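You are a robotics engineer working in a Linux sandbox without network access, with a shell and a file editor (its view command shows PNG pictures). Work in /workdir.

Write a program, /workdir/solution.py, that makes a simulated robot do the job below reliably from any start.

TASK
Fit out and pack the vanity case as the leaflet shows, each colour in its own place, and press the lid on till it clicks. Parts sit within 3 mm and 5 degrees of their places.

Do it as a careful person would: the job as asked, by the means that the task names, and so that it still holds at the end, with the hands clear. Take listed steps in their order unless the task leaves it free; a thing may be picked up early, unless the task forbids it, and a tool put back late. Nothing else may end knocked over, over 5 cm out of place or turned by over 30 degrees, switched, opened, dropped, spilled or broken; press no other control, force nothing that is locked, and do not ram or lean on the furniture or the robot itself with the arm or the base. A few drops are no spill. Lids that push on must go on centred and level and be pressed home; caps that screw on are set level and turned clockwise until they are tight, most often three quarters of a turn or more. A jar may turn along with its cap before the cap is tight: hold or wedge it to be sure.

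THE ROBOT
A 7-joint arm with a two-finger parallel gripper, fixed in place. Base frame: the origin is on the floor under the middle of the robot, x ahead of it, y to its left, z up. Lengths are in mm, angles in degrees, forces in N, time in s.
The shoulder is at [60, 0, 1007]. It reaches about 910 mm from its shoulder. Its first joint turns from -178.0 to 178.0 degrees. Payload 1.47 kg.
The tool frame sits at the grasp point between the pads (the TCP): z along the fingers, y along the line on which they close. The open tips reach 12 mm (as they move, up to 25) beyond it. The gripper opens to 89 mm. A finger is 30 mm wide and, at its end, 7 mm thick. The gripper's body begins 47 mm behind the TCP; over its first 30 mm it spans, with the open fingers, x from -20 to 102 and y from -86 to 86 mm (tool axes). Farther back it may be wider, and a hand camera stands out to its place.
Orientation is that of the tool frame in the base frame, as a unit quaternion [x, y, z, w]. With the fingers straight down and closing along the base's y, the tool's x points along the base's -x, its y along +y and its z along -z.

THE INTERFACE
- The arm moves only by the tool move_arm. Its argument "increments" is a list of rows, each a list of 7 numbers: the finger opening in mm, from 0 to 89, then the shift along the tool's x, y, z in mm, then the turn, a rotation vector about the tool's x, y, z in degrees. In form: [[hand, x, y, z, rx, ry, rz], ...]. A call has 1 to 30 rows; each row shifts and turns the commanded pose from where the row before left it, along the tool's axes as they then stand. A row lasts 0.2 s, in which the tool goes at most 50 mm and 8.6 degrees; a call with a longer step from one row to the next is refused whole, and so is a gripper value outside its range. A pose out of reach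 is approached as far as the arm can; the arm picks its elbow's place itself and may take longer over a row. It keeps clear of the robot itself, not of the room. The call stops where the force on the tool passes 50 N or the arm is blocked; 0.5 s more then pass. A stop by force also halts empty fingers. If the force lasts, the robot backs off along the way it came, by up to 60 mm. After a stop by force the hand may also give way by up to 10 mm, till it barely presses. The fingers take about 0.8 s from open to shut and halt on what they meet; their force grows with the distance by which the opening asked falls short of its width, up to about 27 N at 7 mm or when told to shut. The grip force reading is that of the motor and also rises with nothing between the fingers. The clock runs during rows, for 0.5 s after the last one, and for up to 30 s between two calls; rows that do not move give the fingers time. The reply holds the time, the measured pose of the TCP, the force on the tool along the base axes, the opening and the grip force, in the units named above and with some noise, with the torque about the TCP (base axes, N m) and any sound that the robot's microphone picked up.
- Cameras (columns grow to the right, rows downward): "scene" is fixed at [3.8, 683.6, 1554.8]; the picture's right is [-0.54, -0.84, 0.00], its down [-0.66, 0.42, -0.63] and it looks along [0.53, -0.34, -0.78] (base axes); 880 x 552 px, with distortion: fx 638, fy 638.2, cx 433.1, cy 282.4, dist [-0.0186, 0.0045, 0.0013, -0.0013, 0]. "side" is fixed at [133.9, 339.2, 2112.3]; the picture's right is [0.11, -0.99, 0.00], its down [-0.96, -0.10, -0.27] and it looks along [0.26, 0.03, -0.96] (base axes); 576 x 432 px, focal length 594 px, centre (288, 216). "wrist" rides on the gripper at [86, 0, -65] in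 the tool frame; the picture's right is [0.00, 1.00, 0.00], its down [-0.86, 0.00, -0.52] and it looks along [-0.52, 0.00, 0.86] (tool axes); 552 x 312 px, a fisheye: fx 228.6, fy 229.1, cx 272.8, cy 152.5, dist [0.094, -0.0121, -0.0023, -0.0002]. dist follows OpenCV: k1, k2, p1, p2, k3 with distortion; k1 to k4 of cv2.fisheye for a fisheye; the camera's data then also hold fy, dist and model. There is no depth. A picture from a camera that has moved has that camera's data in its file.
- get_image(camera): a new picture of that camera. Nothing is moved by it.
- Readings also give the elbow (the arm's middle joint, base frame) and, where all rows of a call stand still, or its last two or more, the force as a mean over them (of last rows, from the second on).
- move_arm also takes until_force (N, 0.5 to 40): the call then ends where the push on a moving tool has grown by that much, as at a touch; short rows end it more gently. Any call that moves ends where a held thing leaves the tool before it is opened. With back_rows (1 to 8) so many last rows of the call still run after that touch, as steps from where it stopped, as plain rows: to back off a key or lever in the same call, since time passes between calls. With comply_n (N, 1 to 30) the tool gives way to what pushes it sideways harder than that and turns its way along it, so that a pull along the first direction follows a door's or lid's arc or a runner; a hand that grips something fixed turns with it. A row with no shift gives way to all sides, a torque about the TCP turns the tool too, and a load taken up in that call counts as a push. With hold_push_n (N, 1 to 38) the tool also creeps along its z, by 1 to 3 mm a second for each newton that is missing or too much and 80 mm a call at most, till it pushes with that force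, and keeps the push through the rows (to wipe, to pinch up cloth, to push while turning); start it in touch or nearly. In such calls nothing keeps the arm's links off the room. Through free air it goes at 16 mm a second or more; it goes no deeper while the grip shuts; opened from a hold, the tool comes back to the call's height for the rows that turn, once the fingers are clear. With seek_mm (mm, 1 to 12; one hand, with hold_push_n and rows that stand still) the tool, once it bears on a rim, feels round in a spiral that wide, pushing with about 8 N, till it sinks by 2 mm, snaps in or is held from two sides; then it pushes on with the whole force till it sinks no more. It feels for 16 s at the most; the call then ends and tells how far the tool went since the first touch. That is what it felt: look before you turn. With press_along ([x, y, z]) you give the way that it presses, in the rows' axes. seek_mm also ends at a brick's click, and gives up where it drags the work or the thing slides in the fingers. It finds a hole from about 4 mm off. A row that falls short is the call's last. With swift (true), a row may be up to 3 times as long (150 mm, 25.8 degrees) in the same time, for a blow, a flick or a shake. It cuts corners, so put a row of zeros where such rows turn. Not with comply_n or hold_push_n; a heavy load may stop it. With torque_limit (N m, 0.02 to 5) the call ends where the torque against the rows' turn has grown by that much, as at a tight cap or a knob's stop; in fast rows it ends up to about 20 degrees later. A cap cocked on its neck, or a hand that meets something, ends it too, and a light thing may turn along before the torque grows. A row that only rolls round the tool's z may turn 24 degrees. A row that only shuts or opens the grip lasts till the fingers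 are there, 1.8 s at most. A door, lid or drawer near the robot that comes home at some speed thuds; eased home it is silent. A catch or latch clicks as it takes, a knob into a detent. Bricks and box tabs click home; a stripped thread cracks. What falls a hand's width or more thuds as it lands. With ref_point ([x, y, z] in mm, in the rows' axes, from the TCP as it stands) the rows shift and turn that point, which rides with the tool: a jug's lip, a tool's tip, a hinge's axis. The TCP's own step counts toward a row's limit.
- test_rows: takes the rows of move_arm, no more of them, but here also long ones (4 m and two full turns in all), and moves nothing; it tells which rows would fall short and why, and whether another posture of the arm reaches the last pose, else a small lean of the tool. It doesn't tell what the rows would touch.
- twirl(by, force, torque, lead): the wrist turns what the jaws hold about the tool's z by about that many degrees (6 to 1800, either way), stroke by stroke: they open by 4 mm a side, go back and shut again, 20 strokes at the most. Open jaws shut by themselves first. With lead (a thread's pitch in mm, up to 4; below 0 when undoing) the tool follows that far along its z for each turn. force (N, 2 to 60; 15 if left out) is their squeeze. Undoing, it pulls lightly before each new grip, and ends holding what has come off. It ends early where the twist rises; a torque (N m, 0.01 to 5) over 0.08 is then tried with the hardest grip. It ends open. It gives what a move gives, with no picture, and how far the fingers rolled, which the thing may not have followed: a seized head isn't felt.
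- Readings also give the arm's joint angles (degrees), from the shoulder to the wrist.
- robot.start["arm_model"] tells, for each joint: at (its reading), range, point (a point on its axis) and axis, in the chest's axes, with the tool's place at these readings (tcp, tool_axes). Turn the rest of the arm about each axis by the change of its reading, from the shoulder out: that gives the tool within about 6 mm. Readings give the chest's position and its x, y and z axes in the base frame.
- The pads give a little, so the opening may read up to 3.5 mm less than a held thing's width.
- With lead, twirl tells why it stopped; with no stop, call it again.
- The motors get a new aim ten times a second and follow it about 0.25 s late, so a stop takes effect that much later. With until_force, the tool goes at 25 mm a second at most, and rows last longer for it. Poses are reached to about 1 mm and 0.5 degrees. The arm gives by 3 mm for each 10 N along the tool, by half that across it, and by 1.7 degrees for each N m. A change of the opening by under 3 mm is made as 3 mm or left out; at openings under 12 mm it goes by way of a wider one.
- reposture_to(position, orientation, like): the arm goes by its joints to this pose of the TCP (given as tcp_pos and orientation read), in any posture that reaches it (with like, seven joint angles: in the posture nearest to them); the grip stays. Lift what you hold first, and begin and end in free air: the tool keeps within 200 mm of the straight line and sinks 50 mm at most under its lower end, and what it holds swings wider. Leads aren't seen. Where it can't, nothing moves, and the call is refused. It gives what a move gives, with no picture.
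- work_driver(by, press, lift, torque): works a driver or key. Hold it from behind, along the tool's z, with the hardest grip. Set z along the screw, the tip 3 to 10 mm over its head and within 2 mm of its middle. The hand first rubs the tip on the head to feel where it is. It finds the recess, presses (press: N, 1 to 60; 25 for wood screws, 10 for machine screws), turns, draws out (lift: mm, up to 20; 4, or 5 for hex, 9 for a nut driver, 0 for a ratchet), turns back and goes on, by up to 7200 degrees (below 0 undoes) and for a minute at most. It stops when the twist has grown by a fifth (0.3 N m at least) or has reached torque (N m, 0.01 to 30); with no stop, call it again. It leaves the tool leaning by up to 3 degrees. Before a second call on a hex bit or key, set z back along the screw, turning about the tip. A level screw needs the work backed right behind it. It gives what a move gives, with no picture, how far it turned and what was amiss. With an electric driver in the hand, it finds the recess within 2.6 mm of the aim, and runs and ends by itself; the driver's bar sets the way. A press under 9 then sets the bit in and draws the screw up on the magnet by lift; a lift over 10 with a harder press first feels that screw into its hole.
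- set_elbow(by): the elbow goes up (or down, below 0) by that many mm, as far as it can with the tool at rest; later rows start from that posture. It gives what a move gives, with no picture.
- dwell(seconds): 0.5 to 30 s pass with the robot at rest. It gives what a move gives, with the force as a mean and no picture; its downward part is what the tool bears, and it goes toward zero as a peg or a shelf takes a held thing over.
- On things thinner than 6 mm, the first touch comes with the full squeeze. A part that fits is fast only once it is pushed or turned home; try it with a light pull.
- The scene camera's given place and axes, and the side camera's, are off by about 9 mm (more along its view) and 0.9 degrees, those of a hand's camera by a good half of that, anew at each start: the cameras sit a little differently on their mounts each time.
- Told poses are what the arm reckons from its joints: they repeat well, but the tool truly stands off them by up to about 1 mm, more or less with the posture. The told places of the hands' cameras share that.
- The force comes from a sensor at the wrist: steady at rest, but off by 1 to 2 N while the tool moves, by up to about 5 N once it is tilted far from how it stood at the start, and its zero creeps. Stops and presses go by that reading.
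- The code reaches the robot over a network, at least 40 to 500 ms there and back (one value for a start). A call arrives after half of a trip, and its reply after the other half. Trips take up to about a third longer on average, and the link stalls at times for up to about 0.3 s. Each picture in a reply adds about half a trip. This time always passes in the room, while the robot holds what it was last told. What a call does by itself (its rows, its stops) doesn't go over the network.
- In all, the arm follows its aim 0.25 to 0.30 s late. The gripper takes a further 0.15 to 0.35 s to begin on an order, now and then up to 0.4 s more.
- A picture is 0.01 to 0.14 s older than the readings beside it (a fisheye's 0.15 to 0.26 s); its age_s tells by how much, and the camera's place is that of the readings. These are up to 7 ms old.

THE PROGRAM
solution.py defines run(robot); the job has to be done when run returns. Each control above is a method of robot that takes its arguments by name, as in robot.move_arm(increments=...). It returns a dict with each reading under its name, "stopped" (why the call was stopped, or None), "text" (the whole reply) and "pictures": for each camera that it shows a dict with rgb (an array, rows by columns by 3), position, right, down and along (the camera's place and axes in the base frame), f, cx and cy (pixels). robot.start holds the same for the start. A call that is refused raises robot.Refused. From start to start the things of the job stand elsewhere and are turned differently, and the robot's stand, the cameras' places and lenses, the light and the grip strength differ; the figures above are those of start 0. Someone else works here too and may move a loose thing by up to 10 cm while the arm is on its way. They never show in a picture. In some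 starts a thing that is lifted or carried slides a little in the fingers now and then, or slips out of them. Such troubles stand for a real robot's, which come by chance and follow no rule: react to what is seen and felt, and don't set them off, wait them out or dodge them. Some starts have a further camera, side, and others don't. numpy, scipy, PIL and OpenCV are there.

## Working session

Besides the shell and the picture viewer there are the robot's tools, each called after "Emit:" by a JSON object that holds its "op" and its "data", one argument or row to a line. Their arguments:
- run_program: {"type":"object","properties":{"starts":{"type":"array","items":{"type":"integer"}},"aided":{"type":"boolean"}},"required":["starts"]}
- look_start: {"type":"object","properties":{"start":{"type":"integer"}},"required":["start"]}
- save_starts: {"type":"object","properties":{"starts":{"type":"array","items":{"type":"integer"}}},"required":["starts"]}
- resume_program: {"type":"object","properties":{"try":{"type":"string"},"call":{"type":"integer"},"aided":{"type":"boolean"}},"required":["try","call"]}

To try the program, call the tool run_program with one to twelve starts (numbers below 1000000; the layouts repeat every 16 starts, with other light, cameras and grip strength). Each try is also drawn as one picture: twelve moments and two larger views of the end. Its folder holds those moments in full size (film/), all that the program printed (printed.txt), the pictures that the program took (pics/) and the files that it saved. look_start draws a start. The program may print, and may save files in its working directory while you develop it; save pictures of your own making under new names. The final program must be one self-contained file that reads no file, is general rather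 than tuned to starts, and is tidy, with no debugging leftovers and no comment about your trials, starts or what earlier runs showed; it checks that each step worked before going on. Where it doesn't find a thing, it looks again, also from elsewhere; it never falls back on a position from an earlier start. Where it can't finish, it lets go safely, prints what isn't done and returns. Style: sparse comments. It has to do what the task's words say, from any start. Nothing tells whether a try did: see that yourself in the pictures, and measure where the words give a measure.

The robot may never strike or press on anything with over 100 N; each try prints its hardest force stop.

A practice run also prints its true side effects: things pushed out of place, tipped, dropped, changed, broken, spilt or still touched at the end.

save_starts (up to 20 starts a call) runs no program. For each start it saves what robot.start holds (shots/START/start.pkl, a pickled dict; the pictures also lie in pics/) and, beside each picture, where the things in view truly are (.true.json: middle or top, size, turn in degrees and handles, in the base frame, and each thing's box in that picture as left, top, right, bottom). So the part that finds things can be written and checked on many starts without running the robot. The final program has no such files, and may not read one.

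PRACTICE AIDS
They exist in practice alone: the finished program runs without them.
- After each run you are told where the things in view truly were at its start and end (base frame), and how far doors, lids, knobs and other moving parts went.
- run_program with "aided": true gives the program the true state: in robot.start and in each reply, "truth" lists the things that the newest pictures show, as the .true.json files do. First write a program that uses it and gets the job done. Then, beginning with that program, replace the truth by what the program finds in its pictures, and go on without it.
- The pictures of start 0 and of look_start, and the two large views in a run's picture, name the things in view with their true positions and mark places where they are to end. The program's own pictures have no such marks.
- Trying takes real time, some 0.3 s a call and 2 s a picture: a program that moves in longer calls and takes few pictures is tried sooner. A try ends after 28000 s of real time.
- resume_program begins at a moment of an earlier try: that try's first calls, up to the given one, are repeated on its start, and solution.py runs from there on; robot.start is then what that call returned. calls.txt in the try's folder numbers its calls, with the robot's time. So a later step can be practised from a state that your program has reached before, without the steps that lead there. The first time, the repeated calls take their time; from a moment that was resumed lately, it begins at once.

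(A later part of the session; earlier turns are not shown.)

```bash
cd /workdir; cat src/e_scene.py
```

```text
# ---------------------------------------------------------------- keeping track of things

FOUND, STILL_THERE, SEATED, GONE = 0.85, 0.7, 0.6, 0.4
PLAIN = {"divider": 1.7}
SURVEY = [(330, -70), (220, -200), (110, -70), (0, -200), (-110, -70), (-220, -200), (-330, -70)]
SECOND_SURVEY = [(-420, -200), (-330, 20), (-280, -140), (-120, -230), (0, 0), (120, -230), (280, -140), (330, 20), (400, -200)]


class Scene:
    def __init__(self, arm):
        self.arm = arm
        self.case = Thing("case", "case", case_solid(), ["pink"], None)
        self.things = list(leaflet_steps())
        self.tray = next(thing for thing in self.things if thing.kind == "tray")
        self.bench = self.fixtures = self.cast = None
        self.error = np.zeros(6)

    def world(self, *without):
        return union([self.fixtures] + [thing.solid.at(thing.T) for thing in [self.case, *self.things]
                                        if thing.T is not None and thing not in without])

    def overhead(self, T, load=None):
        """T, raised till the hand and the points that it carries pass over everything."""
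        points = np.vstack([group[::5] for group, _ in hand_points(60)] + ([] if load is None else [load[1]]))
        level = WORK_HEIGHTS[1] + 120 if self.case.T is None else (20 if load is None else 30) + max(
            apply(thing.T, thing.corners)[:, 2].max() for thing in [self.case, *self.things]
            if thing.T is not None and (load is None or thing is not load[0]))
        for _ in range(2):
            T = self.arm.within_reach(shifted(T, max(level - apply(T, points)[:, 2].min(), 0) * Z))
        return T

    def unwind(self):
        arm = self.arm
        if arm.contorted():
            note("contorted", np.array(arm.reply["joint angles"]))  #D
            arm.move(arm.within_reach(shifted(self.overhead(arm.aim), 80 * Z)), step=25, turn=4)
            arm.straighten(WORK_HEIGHTS[1] + 280)

    def travel(self, goal, load=None, opening=None):
        """Goes up, and across to above the goal."""
        arm = self.arm
        if load is None:
            self.unwind()
        start, end = self.overhead(arm.aim, load), self.overhead(goal, load)
        speed = dict(step=40, turn=8) if load is None else dict(step=22, turn=5.5)
        if start[2, 3] > arm.aim[2, 3] + 3:
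            arm.go(start, step=speed["step"] * 0.6, turn=4)
        if opening is not None:
            arm.opening = opening
        arm.go((end, arm.twist(end)), **speed)

    def picture(self):
        view = View(self.arm.robot.get_image(camera="wrist")["pictures"]["wrist"], self.arm.T, self.arm.width)
        view.mount(self.error)
        view.balance(self.cast)
        keep(self, view)  #D
        return view

    def look_from(self, eye, heading, pitch, roll=0.0):
        R = downward(heading, pitch, roll)
        try:
            self.travel(pose(eye - R @ CAMERA[:3, 3], R), opening=0.0)
        except Trouble as trouble:
            if "out of reach" not in str(trouble):
                raise
        return self.picture()

    def survey(self, spots, height=290):
        return [self.look_from(apply(self.bench, (x, y, height)), bearing(self.bench[:3, 1]), 31) for x, y in spots]

    def close_views(self, point, offsets=((-50, 30), (50, -20)), height=180):
        heading = bearing(self.bench[:3, 1])
        return [self.look_from(point + self.bench[:3, :3] @ (x, y, height), heading, 25, -x / 5) for x, y in offsets]

    def find_case(self):
        """Finds the case, and from it the hand camera's true mounting and colour cast."""
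        arm, case = self.arm, self.case
        views = [View(picture, *((arm.T, arm.width) if camera == "wrist" else ()))
                 for camera, picture in arm.robot.start["pictures"].items()]
        spots = [T[:3, 3] for _, T in guess_case(case, views) if np.linalg.norm(T[:2, 3] - arm.shoulder[:2]) < 850][:3]
        spots += [arm.shoulder * [1, 1, 0] + rot(Z * a) @ (600, 0, np.mean(WORK_HEIGHTS)) for a in (35, 65, 0, -35, -65)]
        for spot in spots:
            case.T = None
            heading = arm.outward(spot)
            view = self.look_from(spot + rot(Z * heading) @ (-50, 0, 330), heading, 25)
            for score, T in guess_case(case, [view])[:1]:
                note("case guess", score)  #D
                if score > 0.8 and self.measure_case(T, view):
                    return
        raise Trouble("the case was not found")

    def measure_case(self, T, view):
        case = self.case
        case.T = T if T[:3, 1] @ (T[:3, 3] - self.arm.shoulder) > 0 else T @ pose(R=rot(Z * 180))
        views = [view] + [self.look_from(apply(case.T, eye), bearing(case.T[:3, 0]) + heading, pitch, roll)
                          for eye, heading, pitch, roll in (((-60, -70, 260), 180, 20, -15), ((0, 20, 230), 90, 10, 0),
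                                                            ((60, -70, 260), 0, 20, 15))]
        error, quality = calibrate(case, views, bench_solid().at(case.T), np.zeros(6), (10, 8, 6, 4, 2.5, 1.5, 1, 1))
        note("calibrated", error, quality, case.T[:3, 3])  #D
        if quality > 0.5:
            self.error, self.bench, self.fixtures, self.first_views = error, case.T, bench_solid().at(case.T), views
        return quality > 0.5

    def take_stock(self):
        views = self.first_views + self.survey(SURVEY)
        self.error, _ = calibrate(self.case, views, self.fixtures, self.error, (2.5, 1.5, 1, 1))
        self.bench, self.fixtures = self.case.T, bench_solid().at(self.case.T)
        self.cast = np.median([view.cast for view in views], axis=0)
        for view in views:
            view.balance(self.cast)
        order = ["divider", "pot", "bottle", "lid", "tray", "compact", "orange", "black", "silver"]
        wanted = sorted(self.things, key=lambda thing: next(k for k, word in enumerate(order) if word in thing.name))
        wanted = [thing for thing in wanted if not self.locate(thing, views)]
        if wanted:
            views += self.survey(SECOND_SURVEY, 230)
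            for thing in wanted:
                self.locate(thing, views, effort=2)
        self.tell_black_from_silver(views)
        for thing in self.things:
            if thing.kind == "lipstick" and thing.T is not None:
                thing.rolled = self.roll_of(thing)

    def roll_of(self, lipstick):
        """One that lies along the foot of the board has rolled off it, so that its top faces away from the board."""
        T = inv(self.bench) @ upmost(lipstick, lipstick.T)
        x, y, z = lipstick.centre(T)
        away = np.array([x - np.clip(x, -365, 365), y - np.clip(y, -230, 110), 0])
        side = T[:3, 1] @ unit(away)
        note("roll", lipstick.name, away, z, side)  #D
        return -90 * np.sign(side) if z < -3 and abs(side) > 0.7 and np.linalg.norm(away) < 60 else 0

    def tell_black_from_silver(self, views):
        pair = [thing for thing in self.things if thing.name.split()[0] in ("black", "silver") and thing.T is not None]
        tops = [apply(upmost(thing, thing.T), [(x, 0, 20) for x in (-28, -15, 10, 28)]) for thing in pair]
        light = [np.median([sample(view.tones, view.project(top))[:, 0] for view in best_views(views, top[2], 4)] or [0]) for top in tops]
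        note("silver, black", np.array(light))  #D
        if len(pair) == 2 and light[0] < light[1] - 0.1:
            pair[0].T, pair[1].T = pair[1].T, pair[0].T

    def locate(self, thing, views, effort=1, least=FOUND):
        """Searches the views for a thing. True if it was found."""
        search = Search(thing, views, self.world(thing), self.bench)
        starts = [] if thing.T is None else [thing.T]
        if thing.kind == "divider":
            x, y, _ = HOLDERS[thing.name.split()[0]]
            starts.append(self.bench @ pose((x, y, 0)))
        fits = [search.rate(T, best_views(views, thing.centre(T), 4), give=(5, 5, 2, 2, 2, 5)) for T in starts]
        if thing.kind == "compact" and fits:
            if abs(thing.T[2, 2]) < 0.1:
                fits[0].merit += 0.45  # Stood on its rim, it shows only glare for its faces.
            else:
                fits = [search.better_way_round(fits[0], best_views(views, thing.centre(), 4))]
        if not any(fit.merit > (1.1 if thing.T is None else PLAIN.get(thing.kind, 1.1)) for fit in fits):
            fits += search.run(effort)
        twins = [other for other in self.things if other is not thing and other.kind == thing.kind and not other.lost]
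        fits = [fit for fit in fits if all(np.linalg.norm(other.centre() - thing.centre(fit.T)) > 10 for other in twins)]
        best = max(fits, key=lambda fit: fit.merit, default=None)
        note("locate", thing.name, np.array(sorted(fit.merit for fit in fits)[::-1][:3]), best and truth_error(self, thing, best.T))  #D
        thing.lost = best is None or best.merit < least
        if not thing.lost:
            views = best_views(views, thing.centre(best.T), 4)
            other = search.other_way(best.T, views)
            thing.T = best.T if other is None else search.rate(other, views, give=(3, 3, 2, 2, 2, 3)).T
        return not thing.lost

    def find(self, thing, near=None):
        """Looks for a thing about a point, then all over the bench."""
        views, least = [], 1.3 if thing.kind == "divider" else FOUND
        if near is not None:
            x, y, _ = apply(inv(self.bench), near)
            near = apply(self.bench, (np.clip(x, -420, 420), np.clip(y, -260, 80), 30))
            for offsets, height in ((((-50, 30), (50, -20)), 180), (((90, 50), (0, -80), (-90, -30)), 220)):
                views += self.close_views(near, offsets, height)
                if self.locate(thing, views, 2, least):
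                    return
        for spots, height, demand in ((SURVEY, 290, least), (SECOND_SURVEY, 230, FOUND)):
            views += self.survey(spots, height)
            if self.locate(thing, views, 3, demand):
                return
        raise Trouble(f"the {thing.name} was not found")

    def recheck(self, thing, view, least):
        """False if the view shows that the thing has left its place. Refines that place otherwise."""
        search = Search(thing, [view], self.world(thing), self.bench)
        fit = search.rate(thing.T, [view], give=(3, 3, 0.2, 0.2, 0.2, 4))
        shift = mismatch(thing, fit.T, thing.T)
        if least > GONE or fit.merit < 0.6:  #D
            note("recheck", thing.name, fit.merit, fit.quality, fit.count, shift, truth_error(self, thing, fit.T))  #D
        if least > GONE and fit.merit > least and shift < 4 and search.other_way(fit.T, [view], 0.3) is None:
            thing.T = fit.T
            return True
        return least <= GONE and (fit.count < 25 or fit.merit > least)

    def neighbours_moved(self, point, view, busy):
        """Marks as lost what no longer stands near a point. True if there is any such thing."""
        moved = [thing for thing in self.things
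                 if thing is not busy and thing.T is not None and not thing.done and not thing.lost
                 and np.linalg.norm(thing.centre() - point) < 150 + thing.size.max() / 2
                 and self.in_plain_sight(thing, view, busy) and not self.recheck(thing, view, GONE)]
        for thing in moved:
            thing.lost = True
        return moved

    def in_plain_sight(self, thing, view, busy):
        points = apply(thing.T, thing.corners[::max(1, len(thing.corners) // 30)])
        depth = self.world(thing).cast(view.eye, unit(points - view.eye))[0]
        seen = (depth > np.linalg.norm(points - view.eye, axis=1) - 3) & (sample(view.open(), view.project(points), nearest=True) > 0)
        return seen.mean() > 0.8

    def refit_case(self, views, play=2.0):
        """Follows the case and all that it holds, by the tray once that is in, and lines the views up with it."""
        guide = self.tray if self.tray.done else self.case
        world = self.world(guide)
        fits = [Fit(guide, guide.T, [view], world, give=(play, play, 1, 0.08, 0.08, play / 3)) for view in views]
        good = [(view, fit) for view, fit in zip(views, fits) if fit.quality > 0.5 and fit.count > 30]
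        if good:
            local = [inv(guide.T) @ fit.T for _, fit in good]
            T = guide.T @ pose(np.mean([A[:3, 3] for A in local], 0) * [1, 1, 0], rot(np.mean([rotvec(A) for A in local], 0) * Z))
        else:
            fit = Fit(guide, guide.T, views, world, reaches=(12, 10, 8, 6, 4, 2.5, 1.5, 1, 1))
            T = fit.T if fit.quality > 0.6 and fit.count > 120 else guide.T
            note("case loose", fit.quality, fit.count)  #D
        motion = T @ inv(guide.T)
        for thing in [self.case, *(thing for thing in self.things if thing.done)]:
            thing.T = motion @ thing.T
        for view, fit in good:
            view.move(T @ inv(fit.T))
        note("case", min(f.quality for f in fits), min(f.count for f in fits), (inv(self.bench) @ self.case.T)[:3, 3], rotvec(inv(self.bench) @ self.case.T)[2])  #D

    def home(self, thing):
        """A thing's place, which follows the tray's play for what lies on it, and half of that for the lid."""
        T = self.case.T
        if self.tray.done and thing is not self.tray:
            play = inv(T) @ self.tray.T @ inv(self.tray.place)
            share = 0.5 if thing.kind == "lid" else 1.0
            T = T @ pose(share * play[:3, 3] * [1, 1, 0], rot(share * rotvec(play) * Z))
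        return T @ thing.place

    def nearest_home(self, thing):
        """Of the poses that count as a thing's place, the one that it is closest to."""
        return min((T for T, cost in equivalents(thing, self.home(thing)) if not cost),
                   key=lambda T: mismatch(thing, T, upmost(thing, thing.T), whole=True))

    def misplacement(self, thing):
        """How far a thing is from its place, in mm and in degrees."""
        T, place = upmost(thing, thing.T), self.nearest_home(thing)
        angle = angle_between(T[:3, 2], place[:3, 2]) if thing.round else np.linalg.norm(rotvec(T @ inv(place)))
        return np.linalg.norm(thing.centre(T) - thing.centre(place)), angle

    def fit_at_home(self, thing, views):
        """The fit of a thing that rests in or near its place."""
        world, start = self.world(thing), self.nearest_home(thing)
        give = {"divider": (1, 3, 3, 0.1, 2, 2), "tray": (3, 3, 3, 1.5, 1.5, 2), "lid": (3, 3, 3, 1.5, 1.5, 2),
                "compact": (3, 3, 2, 3, 3, 1)}.get(thing.kind, (5, 5, 0.2, 0.1, 0.1, 5))
        steps = [(0, 0, 0)] + ([] if thing.snug else [(4, 0, 0), (-4, 0, 0), (0, 4, 0), (0, -4, 0)])
        first, *others = (Fit(thing, start @ pose(step), views, world, give, axes=start[:3, :3]) for step in steps)
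        return max([first] + [fit for fit in others if fit.quality > first.quality + 0.05], key=lambda fit: fit.quality)

    def inspect(self, thing):
        """Measures where a thing that was just put into the case has come to lie."""
        views = self.close_views(thing.centre())
        if thing is not self.tray:  # Its edges would be taken for the case's.
            self.refit_case(views)
        fit = self.fit_at_home(thing, views)
        looks = appearance(thing).score(fit.T, views)
        other = Search(thing, views, self.world(thing), self.bench).other_way(fit.T, views, 0.3)
        thing.T, thing.lost = fit.T if other is None else other, fit.quality + looks / 2 < SEATED
        note("inspect", thing.name, fit.quality, fit.quality + looks / 2, fit.count,  #D
             (inv(self.home(thing)) @ fit.T)[:3, 3], np.array(self.misplacement(thing)), truth_error(self, thing, fit.T))  #D

    def audit(self, things):
        """Looks once more at things that are about to be covered, and marks any that has left its place."""
        views = self.close_views(apply(self.case.T, (0, 0, RIM)), ((-60, 25), (0, -30), (60, 25)), 150)
        self.refit_case(views)
        for thing in things:
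            fit = self.fit_at_home(thing, best_views(views, thing.centre(), 2))
            merit = fit.quality + appearance(thing).score(fit.T, best_views(views, thing.centre(), 2)) / 2
            note("audit", thing.name, merit, mismatch(thing, fit.T, thing.T), (inv(self.home(thing)) @ fit.T)[:3, 3])  #D
            offset = 0 if thing.snug else mismatch(thing, fit.T, self.nearest_home(thing))
            if merit < SEATED or max(mismatch(thing, fit.T, thing.T), offset) > 2.5:
                thing.done = False
                self.inspect(thing)
```

```bash
cd /workdir; cat src/f_pack.py
```

```text
# ---------------------------------------------------------------- the job

TOUCHED = "the force on the tool changed"
ATTEMPTS = 16


class Packer:
    def __init__(self, robot):
        self.arm = Arm(robot)
        self.scene = Scene(self.arm)
        self.held = self.grip = self.held_width = self.idle = None
        self.clicked = False
        self.placings, self.halts = collections.Counter(), collections.Counter()

    def work(self):
        scene = self.scene
        scene.find_case()
        scene.take_stock()
        for thing in scene.things:
            for _ in range(3):
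                if thing.T is not None and self.precarious(thing):
                    self.attempt(self.secure, thing)
        attempts, audited = collections.Counter(), set()
        while thing := next((thing for thing in scene.things if not thing.done), None):
            if thing.kind in ("tray", "lid") and thing not in audited:
                audited.add(thing)
                self.attempt(self.audit_under, thing)
                continue
            attempts[thing] += 1
            if attempts[thing] > ATTEMPTS:
                raise Trouble(f"the {thing.name} could not be put in its place")
            self.attempt(self.fit, thing)

    def attempt(self, step, thing):
        try:
            step(thing)
        except Cramped as trouble:
            print(f"{thing.name}: {trouble}")
            thing.lost = True
            if step == self.fit:
                self.attempt(self.make_room, thing)
        except Trouble as trouble:
            print(f"{thing.name}: {trouble}")
            self.recover(thing)

    def audit_under(self, cover):
        things = self.scene.things
        self.scene.audit(things[0 if cover.kind == "tray" else things.index(self.scene.tray) + 1:things.index(cover)])

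    def precarious(self, thing):
        return thing.kind in ("lipstick", "compact") and angle_between(upmost(thing, thing.T)[:3, 2], Z) > 10 \
            and apply(inv(self.scene.bench), thing.centre())[1] < -210

    def secure(self, thing):
        """Moves a thing that teeters at the table's edge onto the board."""
        if thing.lost:
            self.scene.find(thing, thing.centre())
        if self.precarious(thing):
            self.move(thing, home=False)

    def make_room(self, thing):
        """Moves a loose thing out of the way of another, or pushes that one into the open."""
        scene, points = self.scene, apply(thing.T, thing.corners)
        gaps = {other: other.solid.at(other.T).distances(points).min() for other in scene.things
                if other is not thing and other.T is not None and not other.done and self.halts[other] < 3}
        near = sorted((other for other in gaps if gaps[other] < 110), key=lambda other: (other.size[1] < 100, -gaps[other]))

        def without(others):
            return Planner(self.arm, thing, scene.world(thing, *others))

        def blocking(others, works):
            """The fewest of some things that have to go, for a test to pass."""
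            if not works(without(others)):
                return []
            for other in list(others):
                fewer = [one for one in others if one is not other]
                others = fewer if works(without(fewer)) else others
            return others

        others = blocking([other for other in near if other.size[1] < 100], lambda planner: planner.least_pick_cost() < NEVER)
        push = not others and without([]).best_push(scene.bench)
        if push:
            self.push(thing, *push)
            return
        others = others or blocking(near, lambda planner: planner.least_pick_cost() < NEVER or planner.best_push(scene.bench))
        if others:
            self.attempt(self.shift_aside, others[-1])

    def push(self, thing, tool, shift):
        arm = self.arm
        self.scene.travel(tool, opening=0.0)
        arm.go(arm.within_reach(shifted(tool, 45 * Z)), step=20, turn=4)
        arm.go(shifted(tool, 5 * Z), step=5, turn=2, ease=False, until_force=5)
        touched = arm.move(shifted(tool, -1 * Z), step=0.8, ease=False, until_force=2)
        start = arm.T
        arm.move(shifted(arm.aim, shift + 5 * unit(shift)), step=4, ease=False, until_force=8, **({"hold_push_n": 2} if touched else {}))
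        note("pushed", bool(touched), start[2, 3] - tool[2, 3], (arm.T[:3, 3] - tool[:3, 3]) @ self.scene.bench[:3, :3], arm.force, arm.reply["stopped"])  #D
        thing.T = shifted(thing.T, unit(shift) * max((arm.T[:3, 3] - start[:3, 3]) @ unit(shift) - 10, 0))
        arm.move(shifted(arm.aim, 2 * Z - 3 * unit(shift)), step=3)
        self.back_off()

    def shift_aside(self, thing):
        self.scene.find(thing, thing.centre())
        self.move(thing, home=False)

    def fit(self, thing):
        scene = self.scene
        if thing.lost:
            scene.find(thing, None if thing.T is None else thing.centre())
            if self.near_home(thing):
                scene.inspect(thing)
                thing.lost = False
        if not self.in_place(thing) and self.move(thing, home=True):
            self.placings[thing] += 1
            scene.inspect(thing)
        thing.done = self.in_place(thing)
        if thing.done:
            print(f"{thing.name}: in place")

    def in_place(self, thing):
        """The demands ease toward the task's limits as attempts go by."""
        distance, angle = self.scene.misplacement(thing)
        allowed = min(1.7 + 0.3 * self.placings[thing], 2.7) + 0.7 * thing.snug
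        if thing.kind == "lid":
            return self.clicked and distance < 8
        return not thing.lost and distance < allowed and angle < 3.5

    def near_home(self, thing):
        x, y, z = (thing.centre() - thing.centre(self.scene.home(thing))) @ self.scene.case.T[:3, :3]
        sideways, turn = (3, 6) if thing.snug else (11, 20)
        return np.hypot(x, y) < sideways and z < 12 and self.scene.misplacement(thing)[1] < turn

    def plan(self, thing, home):
        """A grip, a pick and a put that the arm can follow, and whether the put is the thing's place or only a halt."""
        arm, scene = self.arm, self.scene
        scene.unwind()
        planner = Planner(arm, thing, scene.world(thing))
        places = functools.cache(lambda kind: kind(scene.case.T if kind == planner.corner_halts else scene.bench))
        lying, goals = thing.fallen(), equivalents(thing, scene.home(thing))
        for _ in range(12):
            plan, unrolling = None, thing.rolled and self.halts[thing] < 4
            if home and self.near_home(thing):
                plan = planner.best_nudge(scene.nearest_home(thing))
            elif home and not (lying and thing.round or unrolling):
                plan = planner.best(goals, planner.least_put_cost(goals) + 3 + 3 * self.halts[thing])
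            direct = plan is not None
            if unrolling and not plan:
                plan = planner.best(places(planner.unrolling_halts))
            plan = plan or (planner.best_halt(places(planner.halts), goals) if home else planner.best(places(planner.halts)))
            if lying and not plan:
                plan = planner.best(places(planner.lying_halts if thing.round else planner.corner_halts))
            if thing.round and thing.tilt() > 135 and not plan:
                plan = planner.best(places(planner.upturned_halts))
            if plan is None:
                break
            way = []
            for stop in plan[1:]:
                above = scene.overhead(stop.tool)
                way += [(above, arm.twist(above)), stop.tool, above]
                if not arm.can_follow(way):
                    note("refused", stop is plan[1])  #D
                    planner.refused.append(stop.tool)
                    break
            else:
                return (*plan, direct)
        self.placings[thing] += 1
        self.halts[thing] += 1
        raise Cramped("there is no way to grip it")

    def move(self, thing, home):
        """Takes a thing to its place or to a halt on the board. True if it was put in its place."""
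        scene = self.scene
        grip, pick, put, direct = self.plan(thing, home)
        nudge, before, lying = direct and self.near_home(thing), thing.T, thing.fallen()
        scene.travel(pick.tool, opening=pick.opening)
        if not nudge and not self.confirm(thing, pick):
            return False
        self.take(thing, grip, motion_between(thing, before, thing.T) @ pick.tool, 5 if direct else 9)
        if nudge:
            self.lift(0 if thing.snug else 2)
        else:
            self.lift(self.depth(thing))
            self.carry(put, direct)
        self.put_down(put, direct)
        thing.lost = not direct
        self.halts[thing] += not direct and not lying
        return direct

    def confirm(self, thing, pick):
        """Looks from above the pick. False if the thing or its neighbours have moved, so that the plan is void."""
        scene, before = self.scene, thing.T
        view = scene.picture()
        if scene.recheck(thing, view, STILL_THERE):
            return not [other for other in scene.neighbours_moved(thing.centre(), view, thing) if self.has_moved(other)]
        scene.find(thing, thing.centre())
        if mismatch(thing, thing.T, before) > 3:
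            print(f"{thing.name}: it has moved")
            return False
        scene.travel(pick.tool, opening=pick.opening)
        return True

    def has_moved(self, thing):
        before = thing.T
        try:
            self.scene.find(thing, thing.centre())
        except Trouble:
            return False
        note("refound", thing.name, mismatch(thing, before, thing.T))  #D
        return True

    def take(self, thing, grip, tool, leeway):
        arm = self.arm
        passing = entry(thing, grip, tool, arm.opening)
        near = arm.within_reach(shifted(passing, 30 * way_out(tool)), slack=3)
        arm.go(arm.within_reach(shifted(near, 12 * Z), slack=3), step=20, turn=4)
        arm.go(near, shifted(passing, 4 * grip.grazes * way_out(tool)), step=5, turn=2, ease=False, until_force=6)
        if grip.grazes:
            arm.move(shifted(tool, -5 * way_out(tool)), step=0.8, ease=False, until_force=2)
        elif not np.allclose(passing, tool):
            arm.go(tool, step=2, until_force=6)
        miss, opening = inv(tool) @ arm.T, arm.opening
        self.idle = arm.force, arm.moment
        arm.grip(0)
        note("take", thing.name, arm.width, miss[:3, 3], arm.force, np.array(arm.reply["joint angles"]).round())  #D
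        grip.T = grip.T @ pose(miss[:3, 3] * [1, 0, 1], rot(rotvec(miss) * Y))
        self.held, self.grip, self.held_width = thing, grip, arm.width
        if not max(grip.width - 4, 1.2) < arm.width < grip.width + 3 or not self.check_take(leeway):
            self.held = None
            arm.grip(opening)
            raise Trouble("the fingers did not close on it as planned")

    def fit_in_hand(self, view, motions, give, axes):
        """Fits the held thing from several starts. The first one counts unless another does clearly better."""
        thing, world = self.held, self.scene.world(self.held)
        pinch, expected = apply(self.arm.T, self.grip.pinch), self.arm.T @ inv(self.grip.T)
        fits = []
        for shift, turn in motions:
            fit = Fit(thing, shifted(turned(expected, turn, pinch), shift), [view], world, give, axes, about=pinch)
            fit.merit = fit.quality + appearance(thing).score(fit.T, [view]) / 2
            fit.slip = apply(fit.T @ inv(expected), pinch) - pinch, rotvec(fit.T @ inv(expected))
            fits.append(fit)
        best = max([fits[0]] + [fit for fit in fits if fit.merit > fits[0].merit + 0.15], key=lambda fit: fit.merit)
        note("in hand", fits[0].merit, best.merit, best.quality, best.count, best.slip[0] @ axes, best.slip[1] @ axes, self.arm.width,  #D
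             truth_error(self.scene, thing, best.T))  #D
        return best

    def check_take(self, leeway):
        """Measures where the fingers have closed on the thing. False if it was moved at the last moment."""
        if self.held.kind == "divider":
            return True
        closing, up = self.arm.T[:3, 1], way_out(self.arm.T)
        across = np.cross(closing, up)
        fit = self.fit_in_hand(self.scene.picture(), [(step * across, 0 * Z) for step in (0, -7, 7, -14, 14, -22, 22)],
                               (0.8, 0.1, 0.3, 0.1, 0.3, 0.1), np.column_stack([across, closing, up]))
        if fit.merit < GONE or np.linalg.norm(fit.slip[0]) > leeway:
            return False
        if fit.quality > 0.35:
            self.grip.T = inv(fit.T) @ self.arm.T
        return True

    def check_hold(self, view):
        """Measures how the thing sits in the fingers, in case it has slid or swung on the way."""
        arm, thing = self.arm, self.held
        if not self.holding():
            raise Trouble("it slipped out of the fingers")
        if thing.kind != "divider":
            motions = [(-drop * way_out(arm.T), swung * arm.T[:3, 1]) for drop in (0, 6, 12, 18) for swung in (0, -10, 10)]
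            fit = self.fit_in_hand(view, motions, (1.0, 0.15, 2.5, 2.0 if thing.kind == "lid" else 0.3, 3.0, 0.2), arm.T[:3, :3])
            shift, swung = np.linalg.norm(fit.slip, axis=1)
            if fit.quality > 0.35 and (thing.kind in ("tray", "lid") or shift > 2.5 or swung > 4):
                self.grip.T = inv(fit.T) @ arm.T

    def depth(self, thing):
        """How far a thing has to rise straight before it may swing."""
        x, y, z = apply(inv(self.scene.case.T), thing.T[:3, 3])
        return max(RIM + 5 - z, 22) if abs(x) < 110 and abs(y) < 75 else 22

    def lift(self, height):
        if height:
            self.arm.go(self.holding_at(self.arm.aim @ inv(self.grip.T), height), step=6, turn=2)

    def carry(self, put, home):
        """Brings the held thing over the put, with a look at it and at the case on the way."""
        scene, thing = self.scene, self.held
        goal = inv(scene.case.T) @ put.T
        aside = -50 * scene.case.T[:3, 1] * (home and thing.kind in ("tray", "lid"))
        scene.travel(shifted(put.tool, aside), (thing, apply(inv(self.grip.T), thing.corners)))
        view = scene.picture()
        self.check_hold(view)
        thing.T = self.arm.T @ inv(self.grip.T)
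        if home:
            scene.refit_case([view], play=0.5)
            put.T = scene.case.T @ goal
        scene.travel(put.T @ self.grip.T, (thing, apply(inv(self.grip.T), thing.corners)))
        self.idle = self.arm.force, self.arm.moment

    def put_down(self, put, home):
        arm, thing = self.arm, self.held
        if not home:
            self.set_down(put.T)
        elif thing.kind == "divider":
            self.slot_in(put.T)
        elif thing.kind == "lid":
            arm.heard = ""
            self.nest(put.T)
            self.press_home()
        elif thing.snug:
            self.nest(put.T)
        else:
            self.set_down(put.T)
        if np.linalg.norm(arm.force - self.idle[0]) > 7:
            arm.bear(2, *self.idle)  # Let go under load, the arm would spring and jolt the case.
        high = self.height_over(put.T) > 3
        arm.grip(put.opening)
        if high and self.grip.width == 3 and not home:
            self.feel(put.T, 0, 2, 4)
            arm.grip(0)
            arm.grip(put.opening)
        self.left_at(put.T)
        self.back_off()
        self.clicked |= home and thing.kind == "lid" and "snap" in arm.heard

    def left_at(self, T):
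        thing, self.held = self.held, None
        thing.T = T
        if thing.rolled and not np.allclose(upmost(thing, T), T):
            thing.T, thing.rolled = upmost(thing, T), 0

    def back_off(self):
        arm = self.arm
        arm.move(arm.within_reach(shifted(arm.aim, 32 * way_out(arm.T)), slack=2), step=8, turn=2)

    def holding_at(self, T, rise=0.0):
        """The tool's pose that holds the thing some way above T."""
        T = shifted(T, rise * self.scene.case.T[:3, 2])
        return self.arm.within_reach(T @ self.grip.T, about=T[:3, 3], slack=2)

    def height_over(self, T):
        return (self.arm.T @ inv(self.grip.T))[2, 3] - T[2, 3]

    def feel(self, T, rise, step, force):
        """Lowers the thing to some way above T. True if it touched first."""
        stopped = self.arm.move(self.holding_at(T, rise), step=step, turn=2, ease=False, until_force=force)
        note("feel", rise, bool(stopped), self.height_over(T), self.arm.force @ self.scene.bench[:3, :3], self.arm.moment @ self.scene.bench[:3, :3])  #D
        if stopped and TOUCHED not in stopped:
            raise Trouble(f"the arm stopped: {stopped}")
        return bool(stopped)

    def eased(self, T):
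        """T, shifted so that the held thing bears less on what it touches sideways."""
        push = (self.arm.force - self.idle[0]) * [1, 1, 0]
        return shifted(T, unit(push) * min(0.2 * np.linalg.norm(push), 2) * (np.linalg.norm(push) > 1.8))

    def set_down(self, T):
        self.held.T = T
        self.arm.go(self.holding_at(T, min(self.depth(self.held) + 10, self.height_over(T))), step=15, turn=4)
        if self.height_over(T) < 6 or not self.feel(T, 4, 4, 4):
            self.feel(T, -1, 0.8, 3)
        elif self.height_over(T) > 30:
            raise Trouble("it met something on its way down")

    def slot_in(self, T):
        """Passes a divider through the rim askew, where it has room at both ends, then squares it over its grooves."""
        arm, rim = self.arm, RIM - self.held.place[2, 3]
        askew = -16 * np.sign(arm.present_twist()) * Z
        if self.height_over(T) > rim:
            self.sound_ends(T, rim)
            arm.go(self.holding_at(turned(T, askew, T[:3, 3]), rim + 8), turn=4)
            if self.feel(turned(T, askew, T[:3, 3]), rim - 8, 3, 5):
                raise Trouble("it met the rim")
            arm.go(self.holding_at(T, rim - 8), turn=2.5)
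        for _ in range(4):
            T = self.eased(T)
            if self.height_over(T) < 6 or not self.feel(T, 4, 3, 8):
                self.feel(self.eased(T), -0.5, 1, 5)
                return
        if self.height_over(T) > 25:
            T = self.eased(T)
            arm.go(self.holding_at(T, rim - 8), step=3)
            arm.go(self.holding_at(turned(T, askew, T[:3, 3]), rim - 8), turn=2.5)
            raise Trouble("it missed its grooves")

    def sound_ends(self, T, rim):
        """The camera sees a held divider edge on, so each end is brought close over the rim to feel if it hangs low."""
        for end in (-1, 1):
            over = shifted(T, 10 * end * T[:3, 0])
            self.arm.go(self.holding_at(over, rim + 25), step=15)
            if self.feel(over, rim + 3, 2.5, 3) or np.linalg.norm(self.arm.moment - self.idle[1]) > 0.2:
                raise Trouble("it has slid in the fingers")

    def nest(self, T):
        """Lowers a thing into or over a close fit, feeling round for the way in where it lands on an edge."""
        arm, entered = self.arm, 5.5 if self.held.kind == "lid" else 3
        for x, y in ((0, 0), (0, 1.2), (0, -1.2), (1.2, 0), (-1.2, 0)):
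            aim = shifted(T, self.scene.case.T[:3, :3] @ (x, y, 0))
            arm.go(self.holding_at(aim, min(14, self.height_over(T) + 6 * bool(x or y))), step=10, turn=3)
            for _ in range(2):
                if not self.feel(aim, -1, 1, 5) or self.height_over(T) < entered:
                    return
                aim = self.eased(aim)
            if self.held.kind != "lid":
                self.check_hold(self.scene.picture())
                if self.height_over(T) < entered:
                    return
            arm.seek(8, 3)
            note("sought", self.height_over(T), (inv(T) @ arm.T @ inv(self.grip.T))[:3, 3])  #D
            if self.height_over(T) < entered:
                return
        raise Trouble("it would not go in")

    def press_home(self):
        """Bears straight down on the lid, a little harder each time."""
        for push in range(10, 41, 5):
            self.arm.bear(push, *self.idle)
            if "snap" in self.arm.heard:
                break

    def recover(self, thing):
        """Frees the hand after a failed step and marks the thing to be looked for."""
        arm = self.arm
        arm.wait()
        thing.lost = True
        if self.holding():
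            try:
                self.put_aside()
                return
            except Trouble as trouble:
                print(f"{thing.name}: {trouble}")
        self.let_go()
        self.back_off()

    def holding(self):
        return self.held is not None and self.arm.width > 0.6 * self.held_width

    def let_go(self):
        """Opens the fingers, once what they hold has been lowered onto whatever is under it."""
        arm = self.arm
        if self.holding():
            lowest = apply(arm.T @ inv(self.grip.T), self.held.corners)[:, 2].min()
            table = self.scene.bench[2, 3] - BOARD_HEIGHT
            arm.move(arm.within_reach(shifted(arm.aim, (table - lowest) * Z)), step=3, turn=2, ease=False, until_force=3)
        if self.held:
            self.left_at(arm.T @ inv(self.grip.T))
            arm.grip(max(arm.width + 8, 14))

    def put_aside(self):
        arm, scene, thing, grip = self.arm, self.scene, self.held, self.grip
        thing.T = arm.T @ inv(grip.T)
        self.lift(self.depth(thing))
        planner = Planner(arm, thing, scene.world(thing))
        put = planner.best_stop(grip, planner.stops(grip, planner.halts(scene.bench)), False)
        if put is None:
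            raise Trouble("there is no room to set it down")
        self.carry(put, False)
        self.put_down(put, False)

    def withdraw(self):
        arm = self.arm
        self.let_go()
        above = self.scene.overhead(arm.T)
        arm.move(above, step=20)
        arm.move(arm.within_reach(shifted(above, 60 * Z - 80 * unit((above[:3, 3] - arm.shoulder) * [1, 1, 0]))))


def run(robot):
    packer = Packer(robot)
    try:
        packer.work()
    except Trouble as trouble:
        print(f"Stopped: {trouble}")
    except Exception:  #D
        import traceback; print(traceback.format_exc())  #D
    with contextlib.suppress(Trouble):
        packer.withdraw()
    left = [thing.name for thing in packer.scene.things if not thing.done]
    print(f"Not done: {', '.join(left)}" if left else "The case is packed and its lid has clicked home.")
    dump(packer)  #D
```

```bash
cd /workdir; cat src/b2_view.py; cat dev/tail.py
```

```text
# ---------------------------------------------------------------- seeing

MIX = np.float32([[0.35, 0.45, 0.2], [1.2, -1.2, 0], [0.5, 0.5, -1]]).T


def tone(rgb):
    """Log brightness and two log colour ratios, so that light and shade only shift the first."""
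    return np.log(np.asarray(rgb, np.float32) + 6) @ MIX


def sample(image, uv, nearest=False):
    flat = uv.reshape(-1, 2).astype(np.float32)
    padded = np.concatenate([flat, np.zeros((-len(flat) % 256, 2), np.float32)]).reshape(-1, 256, 2)
    if not len(flat):
        return np.zeros(uv.shape[:-1] + image.shape[2:], image.dtype)
    values = cv2.remap(image, padded, None, cv2.INTER_NEAREST if nearest else cv2.INTER_LINEAR)
    return values.reshape(-1, *image.shape[2:])[:len(flat)].reshape(uv.shape[:-1] + image.shape[2:])


class View:
    def __init__(self, picture, tool=None, opening=None):
        u, _, vt = np.linalg.svd(np.column_stack([picture["right"], picture["down"], picture["along"]]))
        self.T = self.told = pose(picture["position"], u @ vt)
        self.focal = np.float32([picture["f"], picture.get("fy", picture["f"])])
        self.centre = np.float32([picture["cx"], picture["cy"]])
        self.fisheye = picture.get("model") == "fisheye"
        self.k = [float(k) for k in picture["dist"]] if self.fisheye else None
        self.rgb = cv2.GaussianBlur(np.float32(picture["rgb"])[..., :3], (0, 0), 0.6)
        self.tool, self.opening = tool, opening
        self.maps = {}
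        self.mount(np.zeros(6))
        self.balance()

    def balance(self, cast=None):
        """Takes the camera's colour cast (if not given, the picture's own) and its brightness out of the tones."""
        tones = tone(self.rgb)
        values = tones[::3, ::3][self.open()[::3, ::3] > 0]
        self.cast = np.median(values[:, 1:], axis=0) if cast is None else cast
        grey = values[np.linalg.norm(values[:, 1:] - self.cast, axis=1) < 0.12]
        self.tones = tones - np.float32([np.median((grey if len(grey) > 300 else values)[:, 0]), *self.cast])
        self.maps = {"open": self.open()}

    def mount(self, error):
        self.T = self.told @ pose(error[:3], rot(error[3:]))
        self.eye = self.T[:3, 3]
        self.maps.pop("open", None)

    def move(self, motion):
        self.T = motion @ self.T
        self.eye = self.T[:3, 3]

    def bend(self, t):
        k, s = self.k, t * t
        return 1 + s * (k[0] + s * (k[1] + s * (k[2] + s * k[3])))

    def project(self, points):
        q = (points - self.eye.astype(points.dtype)) @ self.T[:3, :3].astype(points.dtype)
        if self.fisheye:
            r = np.hypot(q[..., 0], q[..., 1]) + 1e-6
            t = np.minimum(np.arctan2(r, q[..., 2]), 1.6)
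            scale = t * self.bend(t) / r
        else:
            scale = 1 / np.maximum(q[..., 2], 1)
        return q[..., :2] * scale[..., None] * self.focal + self.centre

    def rays(self, uv):
        m = (np.asarray(uv, float) - self.centre) / self.focal
        d = np.linalg.norm(m, axis=-1, keepdims=True) + 1e-9
        t = np.arctan(d)
        for _ in range(8 * self.fisheye):
            t = d / self.bend(t)
        return np.concatenate([m * np.sin(t) / d, np.cos(t)], -1) @ self.T[:3, :3].T

    def on_level(self, uv, z):
        rays = self.rays(uv)
        return self.eye + rays * ((z - self.eye[2]) / np.minimum(rays[..., 2], -0.05))[..., None]

    def open(self):
        """1 where the picture shows the room, not the fingers or the lens's border."""
        if "open" not in self.maps:
            mask = np.zeros(self.rgb.shape[:2], np.uint8)
            mask[3:-3, 3:-3] = 1
            if self.fisheye:
                rows, columns = np.indices(mask.shape)
                mask[np.hypot(columns - self.centre[0], rows - self.centre[1]) > 1.13 * self.focal[0]] = 0
            if self.tool is not None:
                hand = hand_solid(self.opening, whole=False).at(self.tool)
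                hand.half = hand.half + 1.2
                for k in range(len(hand)):
                    uv = self.project(hand[[k]].creases(12, every=True)[0])
                    corners = apply(pose(hand.middle[k], hand.axes[k]), hand.half[k] * list(itertools.product((-1, 1), repeat=3)))
                    cv2.fillConvexPoly(mask, cv2.convexHull(np.int32(np.vstack([uv, self.project(corners)]))), 0)
            self.maps["open"] = cv2.erode(mask, np.ones((3, 3), np.uint8))
        return self.maps["open"]

    def likeness(self, paint):
        """0 to 1 for each pixel: how well it matches a paint in some light."""
        if paint not in self.maps:
            light, colour = TONES[paint][0], TONES[paint][1:]
            strength = np.linalg.norm(colour)
            share = np.clip(self.tones[..., 1:] @ colour / strength ** 2, 0.65, 1.5)
            off = ((self.tones[..., 1:] - share[..., None] * colour) ** 2).sum(2) / (0.05 + 0.09 * strength) ** 2
            low, high = (-0.75 if paint == "silver" else -0.45, 2) if paint in PALE else (-2, 0.3) if paint == "black" else (-0.95, 0.7)
            level = self.tones[..., 0] - light
            like = np.exp(-0.5 * (off + ((level - np.clip(level, low, high)) / 0.15) ** 2))
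            if paint == "gold":
                bump = self.standing_out(2, 9)
                like = np.maximum(like, np.clip((bump - 0.08) / 0.2, 0, 0.8) * (self.standing_out(1, 9) < 0.6 * bump) * (level > -0.8))
            self.maps[paint] = np.float32(like)
        return self.maps[paint]

    def standing_out(self, channel, width):
        """How far a tone rises above its surroundings in patches under that many pixels wide."""
        return cv2.morphologyEx(cv2.GaussianBlur(self.tones[..., channel], (0, 0), 0.7), cv2.MORPH_TOPHAT, np.ones((width, width)))

    def grain(self):
        """Edge strength times the cosine and sine of twice the edge's angle."""
        if "grain" not in self.maps:
            gx, gy = (cv2.Sobel(self.tones, cv2.CV_32F, k, 1 - k) / 8 for k in (1, 0))
            xx, yy, xy = (gx * gx).sum(2), (gy * gy).sum(2), (gx * gy).sum(2)
            field = np.dstack([xx - yy, 2 * xy]) / (xx + yy + 0.003)[..., None]
            self.maps["grain"] = cv2.GaussianBlur(field, (0, 0), 0.9)
        return self.maps["grain"]

    def shows(self, point):
        return bool(sample(self.open(), self.project(point[None]), nearest=True)[0])


class Edges:
    """The edges of a thing that one view should show, and the contrast expected across each."""

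    def __init__(self, view, thing, T, world):
        self.view = view
        solid = thing.solid.at(T)
        distance = np.linalg.norm(thing.centre(T) - view.eye)
        spacing = max(2.5 * distance / view.focal[0], thing.size.max() / 45)
        P, tangent, _, _, pieces = solid.creases(spacing, view.eye)
        uv = view.project(P)
        keep = sample(view.open(), uv, nearest=True) > 0
        P, tangent, uv, smooth = P[keep], tangent[keep], uv[keep], solid.edges[pieces[keep]] == "outline"
        self.points = self.tangents = self.contrast = np.zeros((0, 3))
        if not keep.any():
            return
        scene = solid + self.in_sight(world, thing.centre(T), np.linalg.norm(thing.size) / 2)
        depth = np.linalg.norm(P - view.eye, axis=1)
        run = view.project(P + tangent) - uv
        keep = (scene.cast(view.eye, unit(P - view.eye), 0.15)[0] > depth - 0.5) \
            & (np.linalg.norm(run, axis=1) * depth > 0.3 * view.focal[0])
        P, tangent, uv, depth, smooth = P[keep], tangent[keep], uv[keep], depth[keep], smooth[keep]
        across = unit(run[keep][:, ::-1] * [-1, 1])
        if not keep.any():
            return
        sides = []
        for s in (-1, 1):
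            far, piece, normal = scene.cast(view.eye, view.rays(uv + s * 0.9 * across))
            look = np.array([TONES[p] for p in scene.paint[piece]])
            look[:, 0] += 0.5 * (normal[:, 2] - 1) - 0.25 * (far > depth + 4)
            look[far > 1e4] = TONES["board"]
            sides.append((look, piece < len(solid), far < depth - 8, scene.paint[piece]))
        contrast = sides[1][0] - sides[0][0]
        keep = (np.linalg.norm(contrast, axis=1) > 0.12) & (sides[0][1] | sides[1][1]) & ~sides[0][2] & ~sides[1][2]
        keep &= ~(smooth & (sides[0][3] == sides[1][3]))
        self.points, self.tangents, self.contrast = apply(inv(T), P[keep]), tangent[keep] @ T[:3, :3], contrast[keep]

    def in_sight(self, world, centre, radius):
        ray = unit(centre - self.view.eye)
        line = self.view.eye + np.arange(20, np.linalg.norm(centre - self.view.eye) + 150, 15)[:, None] * ray
        return world[world.distances(line).min(0) < radius + 10]

    def match(self, T, reach):
        """Finds each edge in the picture, about reach pixels from where T puts it."""
        P = apply(T, self.points)
        uv = self.view.project(P)
        run = unit(self.view.project(P + self.tangents @ T[:3, :3].T) - uv)
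        self.across = run[:, ::-1] * [-1, 1]
        ticks = np.arange(-int(4 * reach) - 5, int(4 * reach) + 6) / 2
        line = uv[:, None] + ticks[:, None] * self.across[:, None]
        profile = sum(sample(self.view.rgb, line + s * run[:, None]) for s in (-1, 0, 1)) / 3
        level = profile[:, np.abs(ticks) <= reach + 1].mean(1, keepdims=True) + 10
        step, ticks = (profile[:, 4:] - profile[:, :-4]) / level @ MIX, ticks[2:-2]
        colour = np.linalg.norm(self.contrast[:, 1:], axis=1, keepdims=True)
        trust = colour ** 2 / (colour ** 2 + 0.06)
        light = np.where(np.abs(self.contrast[:, :1]) > 0.2, step[..., 0] * np.sign(self.contrast[:, :1]), np.abs(step[..., 0]))
        response = trust * np.einsum("nsk,nk->ns", step[..., 1:], unit(self.contrast[:, 1:])) + (1 - 0.75 * trust) * light
        response *= sample(self.view.open(), line[:, 2:-2], nearest=True)
        a, b, c = response[:, :-2], response[:, 1:-1], response[:, 2:]
        strength = np.where((b > a) & (b >= c) & (b > 0), b * b / (b * b + 0.006), 0)
        offset = ticks[1:-1] + 0.25 * np.clip((a - c) / np.minimum(a - 2 * b + c, -1e-6), -1, 1)
        best = np.arange(len(P)), (strength * np.abs(b) ** 0.5 * np.exp(-0.5 * (offset / reach) ** 2)).argmax(1)
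        self.found, self.strength = uv + offset[best][:, None] * self.across, strength[best]
        self.support = (strength * np.exp(-0.5 * (offset / 0.8) ** 2)).max(1)

    def linearise(self, T, scale):
        """Weighted misfits in pixels, their gradients by the points' places, and those places."""
        P = apply(T, self.points)
        misfit = ((self.view.project(P + 0.1 * np.eye(4, 3)[:, None]) - self.found) * self.across).sum(2)
        weight = np.sqrt(self.strength) / (1 + (misfit[3] / scale) ** 2)
        return misfit[3] * weight, (misfit[:3] - misfit[3]).T / 0.1 * weight[:, None], P


FREE = (50, 50, 50, 30, 30, 30)
LEVEL = (50, 50, 0.4, 0.1, 0.1, 30)
PIXEL_NOISE = 1.5


class Fit:
    """A thing's pose from its edges. give holds how far it may shift (mm) and turn (degrees) along axes."""

    def __init__(self, thing, T, views, world, give=FREE, axes=np.eye(3), about=None, reaches=(4, 2.5, 1.5, 1, 1)):
        self.T, self.quality, self.count, start = T, 0.0, 0, T
        hinge = apply(inv(T), thing.centre(T) if about is None else about)
        stiffness = np.kron(np.eye(2), axes.T) / np.array(give)[:, None]
        listed = None
        for reach in reaches:
            if listed is None or mismatch(thing, self.T, listed, whole=True) > 1.2:
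                listed = self.T
                self.edges = [e for e in (Edges(view, thing, self.T, world) for view in views) if len(e.points) > 3]
            if not self.edges:
                return
            for edges in self.edges:
                edges.match(self.T, reach)
            for _ in range(3):
                pivot = apply(self.T, hinge)
                drift = np.concatenate([pivot - apply(start, hinge), rotvec(self.T @ inv(start))])
                rows, misfits = [stiffness], [stiffness @ drift]
                for edges in self.edges:
                    misfit, gradient, P = edges.linearise(self.T, reach)
                    rows.append(np.hstack([gradient, np.radians(np.cross(P - pivot, gradient))]) / PIXEL_NOISE)
                    misfits.append(misfit / PIXEL_NOISE)
                J = np.vstack(rows)
                step = -np.linalg.solve(J.T @ J, J.T @ np.concatenate(misfits))
                self.T = shifted(turned(self.T, step[3:], pivot), step[:3])
        for edges in self.edges:
            edges.match(self.T, 1)
        support = np.concatenate([edges.support for edges in self.edges])
        self.count = len(support)
        self.quality = support.sum() / (self.count + 5)
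        self.doubt = np.sqrt(np.diag(np.linalg.inv(J.T @ J)))


def mismatch(thing, A, B, whole=False):
    """The farthest that a point of the thing lies apart in two poses, leaving out a round thing's spin."""
    turn = angle_between(A[:3, 2], B[:3, 2]) if thing.round and not whole else np.linalg.norm(rotvec(A @ inv(B)))
    return np.linalg.norm(thing.centre(A) - thing.centre(B)) + np.radians(turn) * thing.size.max() / 2


def calibrate(case, views, world, error, reaches):
    """Finds the hand camera's mounting error together with the case's pose."""
    stiffness = np.diag(1 / np.array([8, 8, 8, 0.8, 0.8, 0.8, 100, 100, 100, 30]))
    for reach in reaches:
        for view in views:
            view.mount(error)
        found = [e for e in (Edges(view, case, case.T, world) for view in views) if len(e.points) > 3]
        for edges in found:
            edges.match(case.T, reach)
        for _ in range(4):
            rows, misfits = [stiffness], [stiffness @ np.append(error, np.zeros(4))]
            for edges in found:
                view = edges.view
                view.mount(error)
                misfit, gradient, P = edges.linearise(case.T, reach)
                rows.append(np.hstack([-gradient @ view.told[:3, :3], -np.radians(np.cross(P - view.eye, gradient)) @ view.T[:3, :3],
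                                       gradient, np.radians(np.cross(P - case.T[:3, 3], gradient))[:, 2:]]) / PIXEL_NOISE)
                misfits.append(misfit / PIXEL_NOISE)
            J = np.vstack(rows)
            step = -np.linalg.solve(J.T @ J, J.T @ np.concatenate(misfits))
            error = error + step[:6]
            case.T = shifted(turned(case.T, step[9] * Z, case.T[:3, 3]), step[6:9])
    for view in views:
        view.mount(error)
    return error, np.concatenate([edges.support for edges in found] + [[0]]).mean()


import pickle, time, inspect as _inspect
LOG, NOTES, ARM = [], [], []
np.set_printoptions(suppress=True, linewidth=200, precision=2)
def note(*a):
    f = lambda x: f"{x:.2f}" if isinstance(x, (float, np.floating)) else "(" + " ".join(map(f, x)) + ")" if isinstance(x, tuple) else str(x)
    clock = ARM[0].reply.get("clock", 0) if ARM else 0
    NOTES.append(f"{clock:6.1f} p{len(LOG) - 1:<3} " + " ".join(map(f, a)))
def truth_of(th, truth):
    w = th.name.split()
    key = {'bottle': w[0] + ' mini', 'pot': w[0] + ' travel', 'lipstick': w[0] + ' square', 'tray': 'tray', 'compact': 'compact', 'lid': 'case lid', 'divider': ' '.join(w[-2:]), 'case': 'xx'}[th.kind]
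    c = [t for t in truth if key in t['name']]
    if th.T is not None: c.sort(key=lambda t: np.linalg.norm(th.centre() - t['centre']))
    return c[0] if c else None
def truth_error(scene, th, T):
    truth = TRUTH[0]
    if not truth: return ""
    old, th.T = th.T, T
    t = truth_of(th, truth); th.T = old
    if not t: return "unseen"
    return f"err {((th.centre(T) - t['centre']) @ scene.bench[:3, :3]).round(1)} yaw {wrap(bearing(T[:3, 0]) - t['yaw']):.0f} tilt {t.get('tilt', 0)}"
TRUTH, LAST = [None], [None]
def keep(scene, view):
    LOG.append(dict(pic=LAST[0], T=scene.arm.T, width=scene.arm.width, truth=TRUTH[0], clock=scene.arm.reply.get('clock'), error=scene.error, cast=scene.cast,
                    bench=scene.bench, case=scene.case.T, things=[(t.T, t.done) for t in scene.things], tag=[f.function for f in _inspect.stack(0)[2:5]]))
def dump(packer):
    for l in LOG: l['pic'] = dict(l['pic'], rgb=cv2.imencode('.png', np.asarray(l['pic']['rgb']))[1])
    pickle.dump(LOG, open('log.pkl', 'wb'))
    open('notes.txt', 'w').write("\n".join(NOTES) + f"\ncpu {time.process_time():.0f}\n")
class Spy:
    def __init__(self, robot): self.r = robot
    def __getattr__(self, k): return getattr(self.r, k)
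    def get_image(self, **k):
        q = self.r.get_image(**k); LAST[0] = q['pictures'][k['camera']]; TRUTH[0] = q.get('truth'); return q
    def move_arm(self, **k):
        q = self.r.move_arm(**k)
        if q.get('heard') or (q['stopped'] and 'changed' not in q['stopped']) or 'out of reach' in q['text']: note('REPLY', q['stopped'], q.get('heard'), q['grip_width'], np.array(q['tcp_pos']), 'out of reach' in q['text'])
        return q
_run, _init, _print = run, Arm.__init__, print
def print(*a):
    note('PRINT', *a)
    if 'in place' not in a[0]: _print(*a)
def _spy_init(self, robot): _init(self, robot); ARM[:] = [self]
Arm.__init__ = _spy_init
def run(robot): _run(Spy(robot))
```

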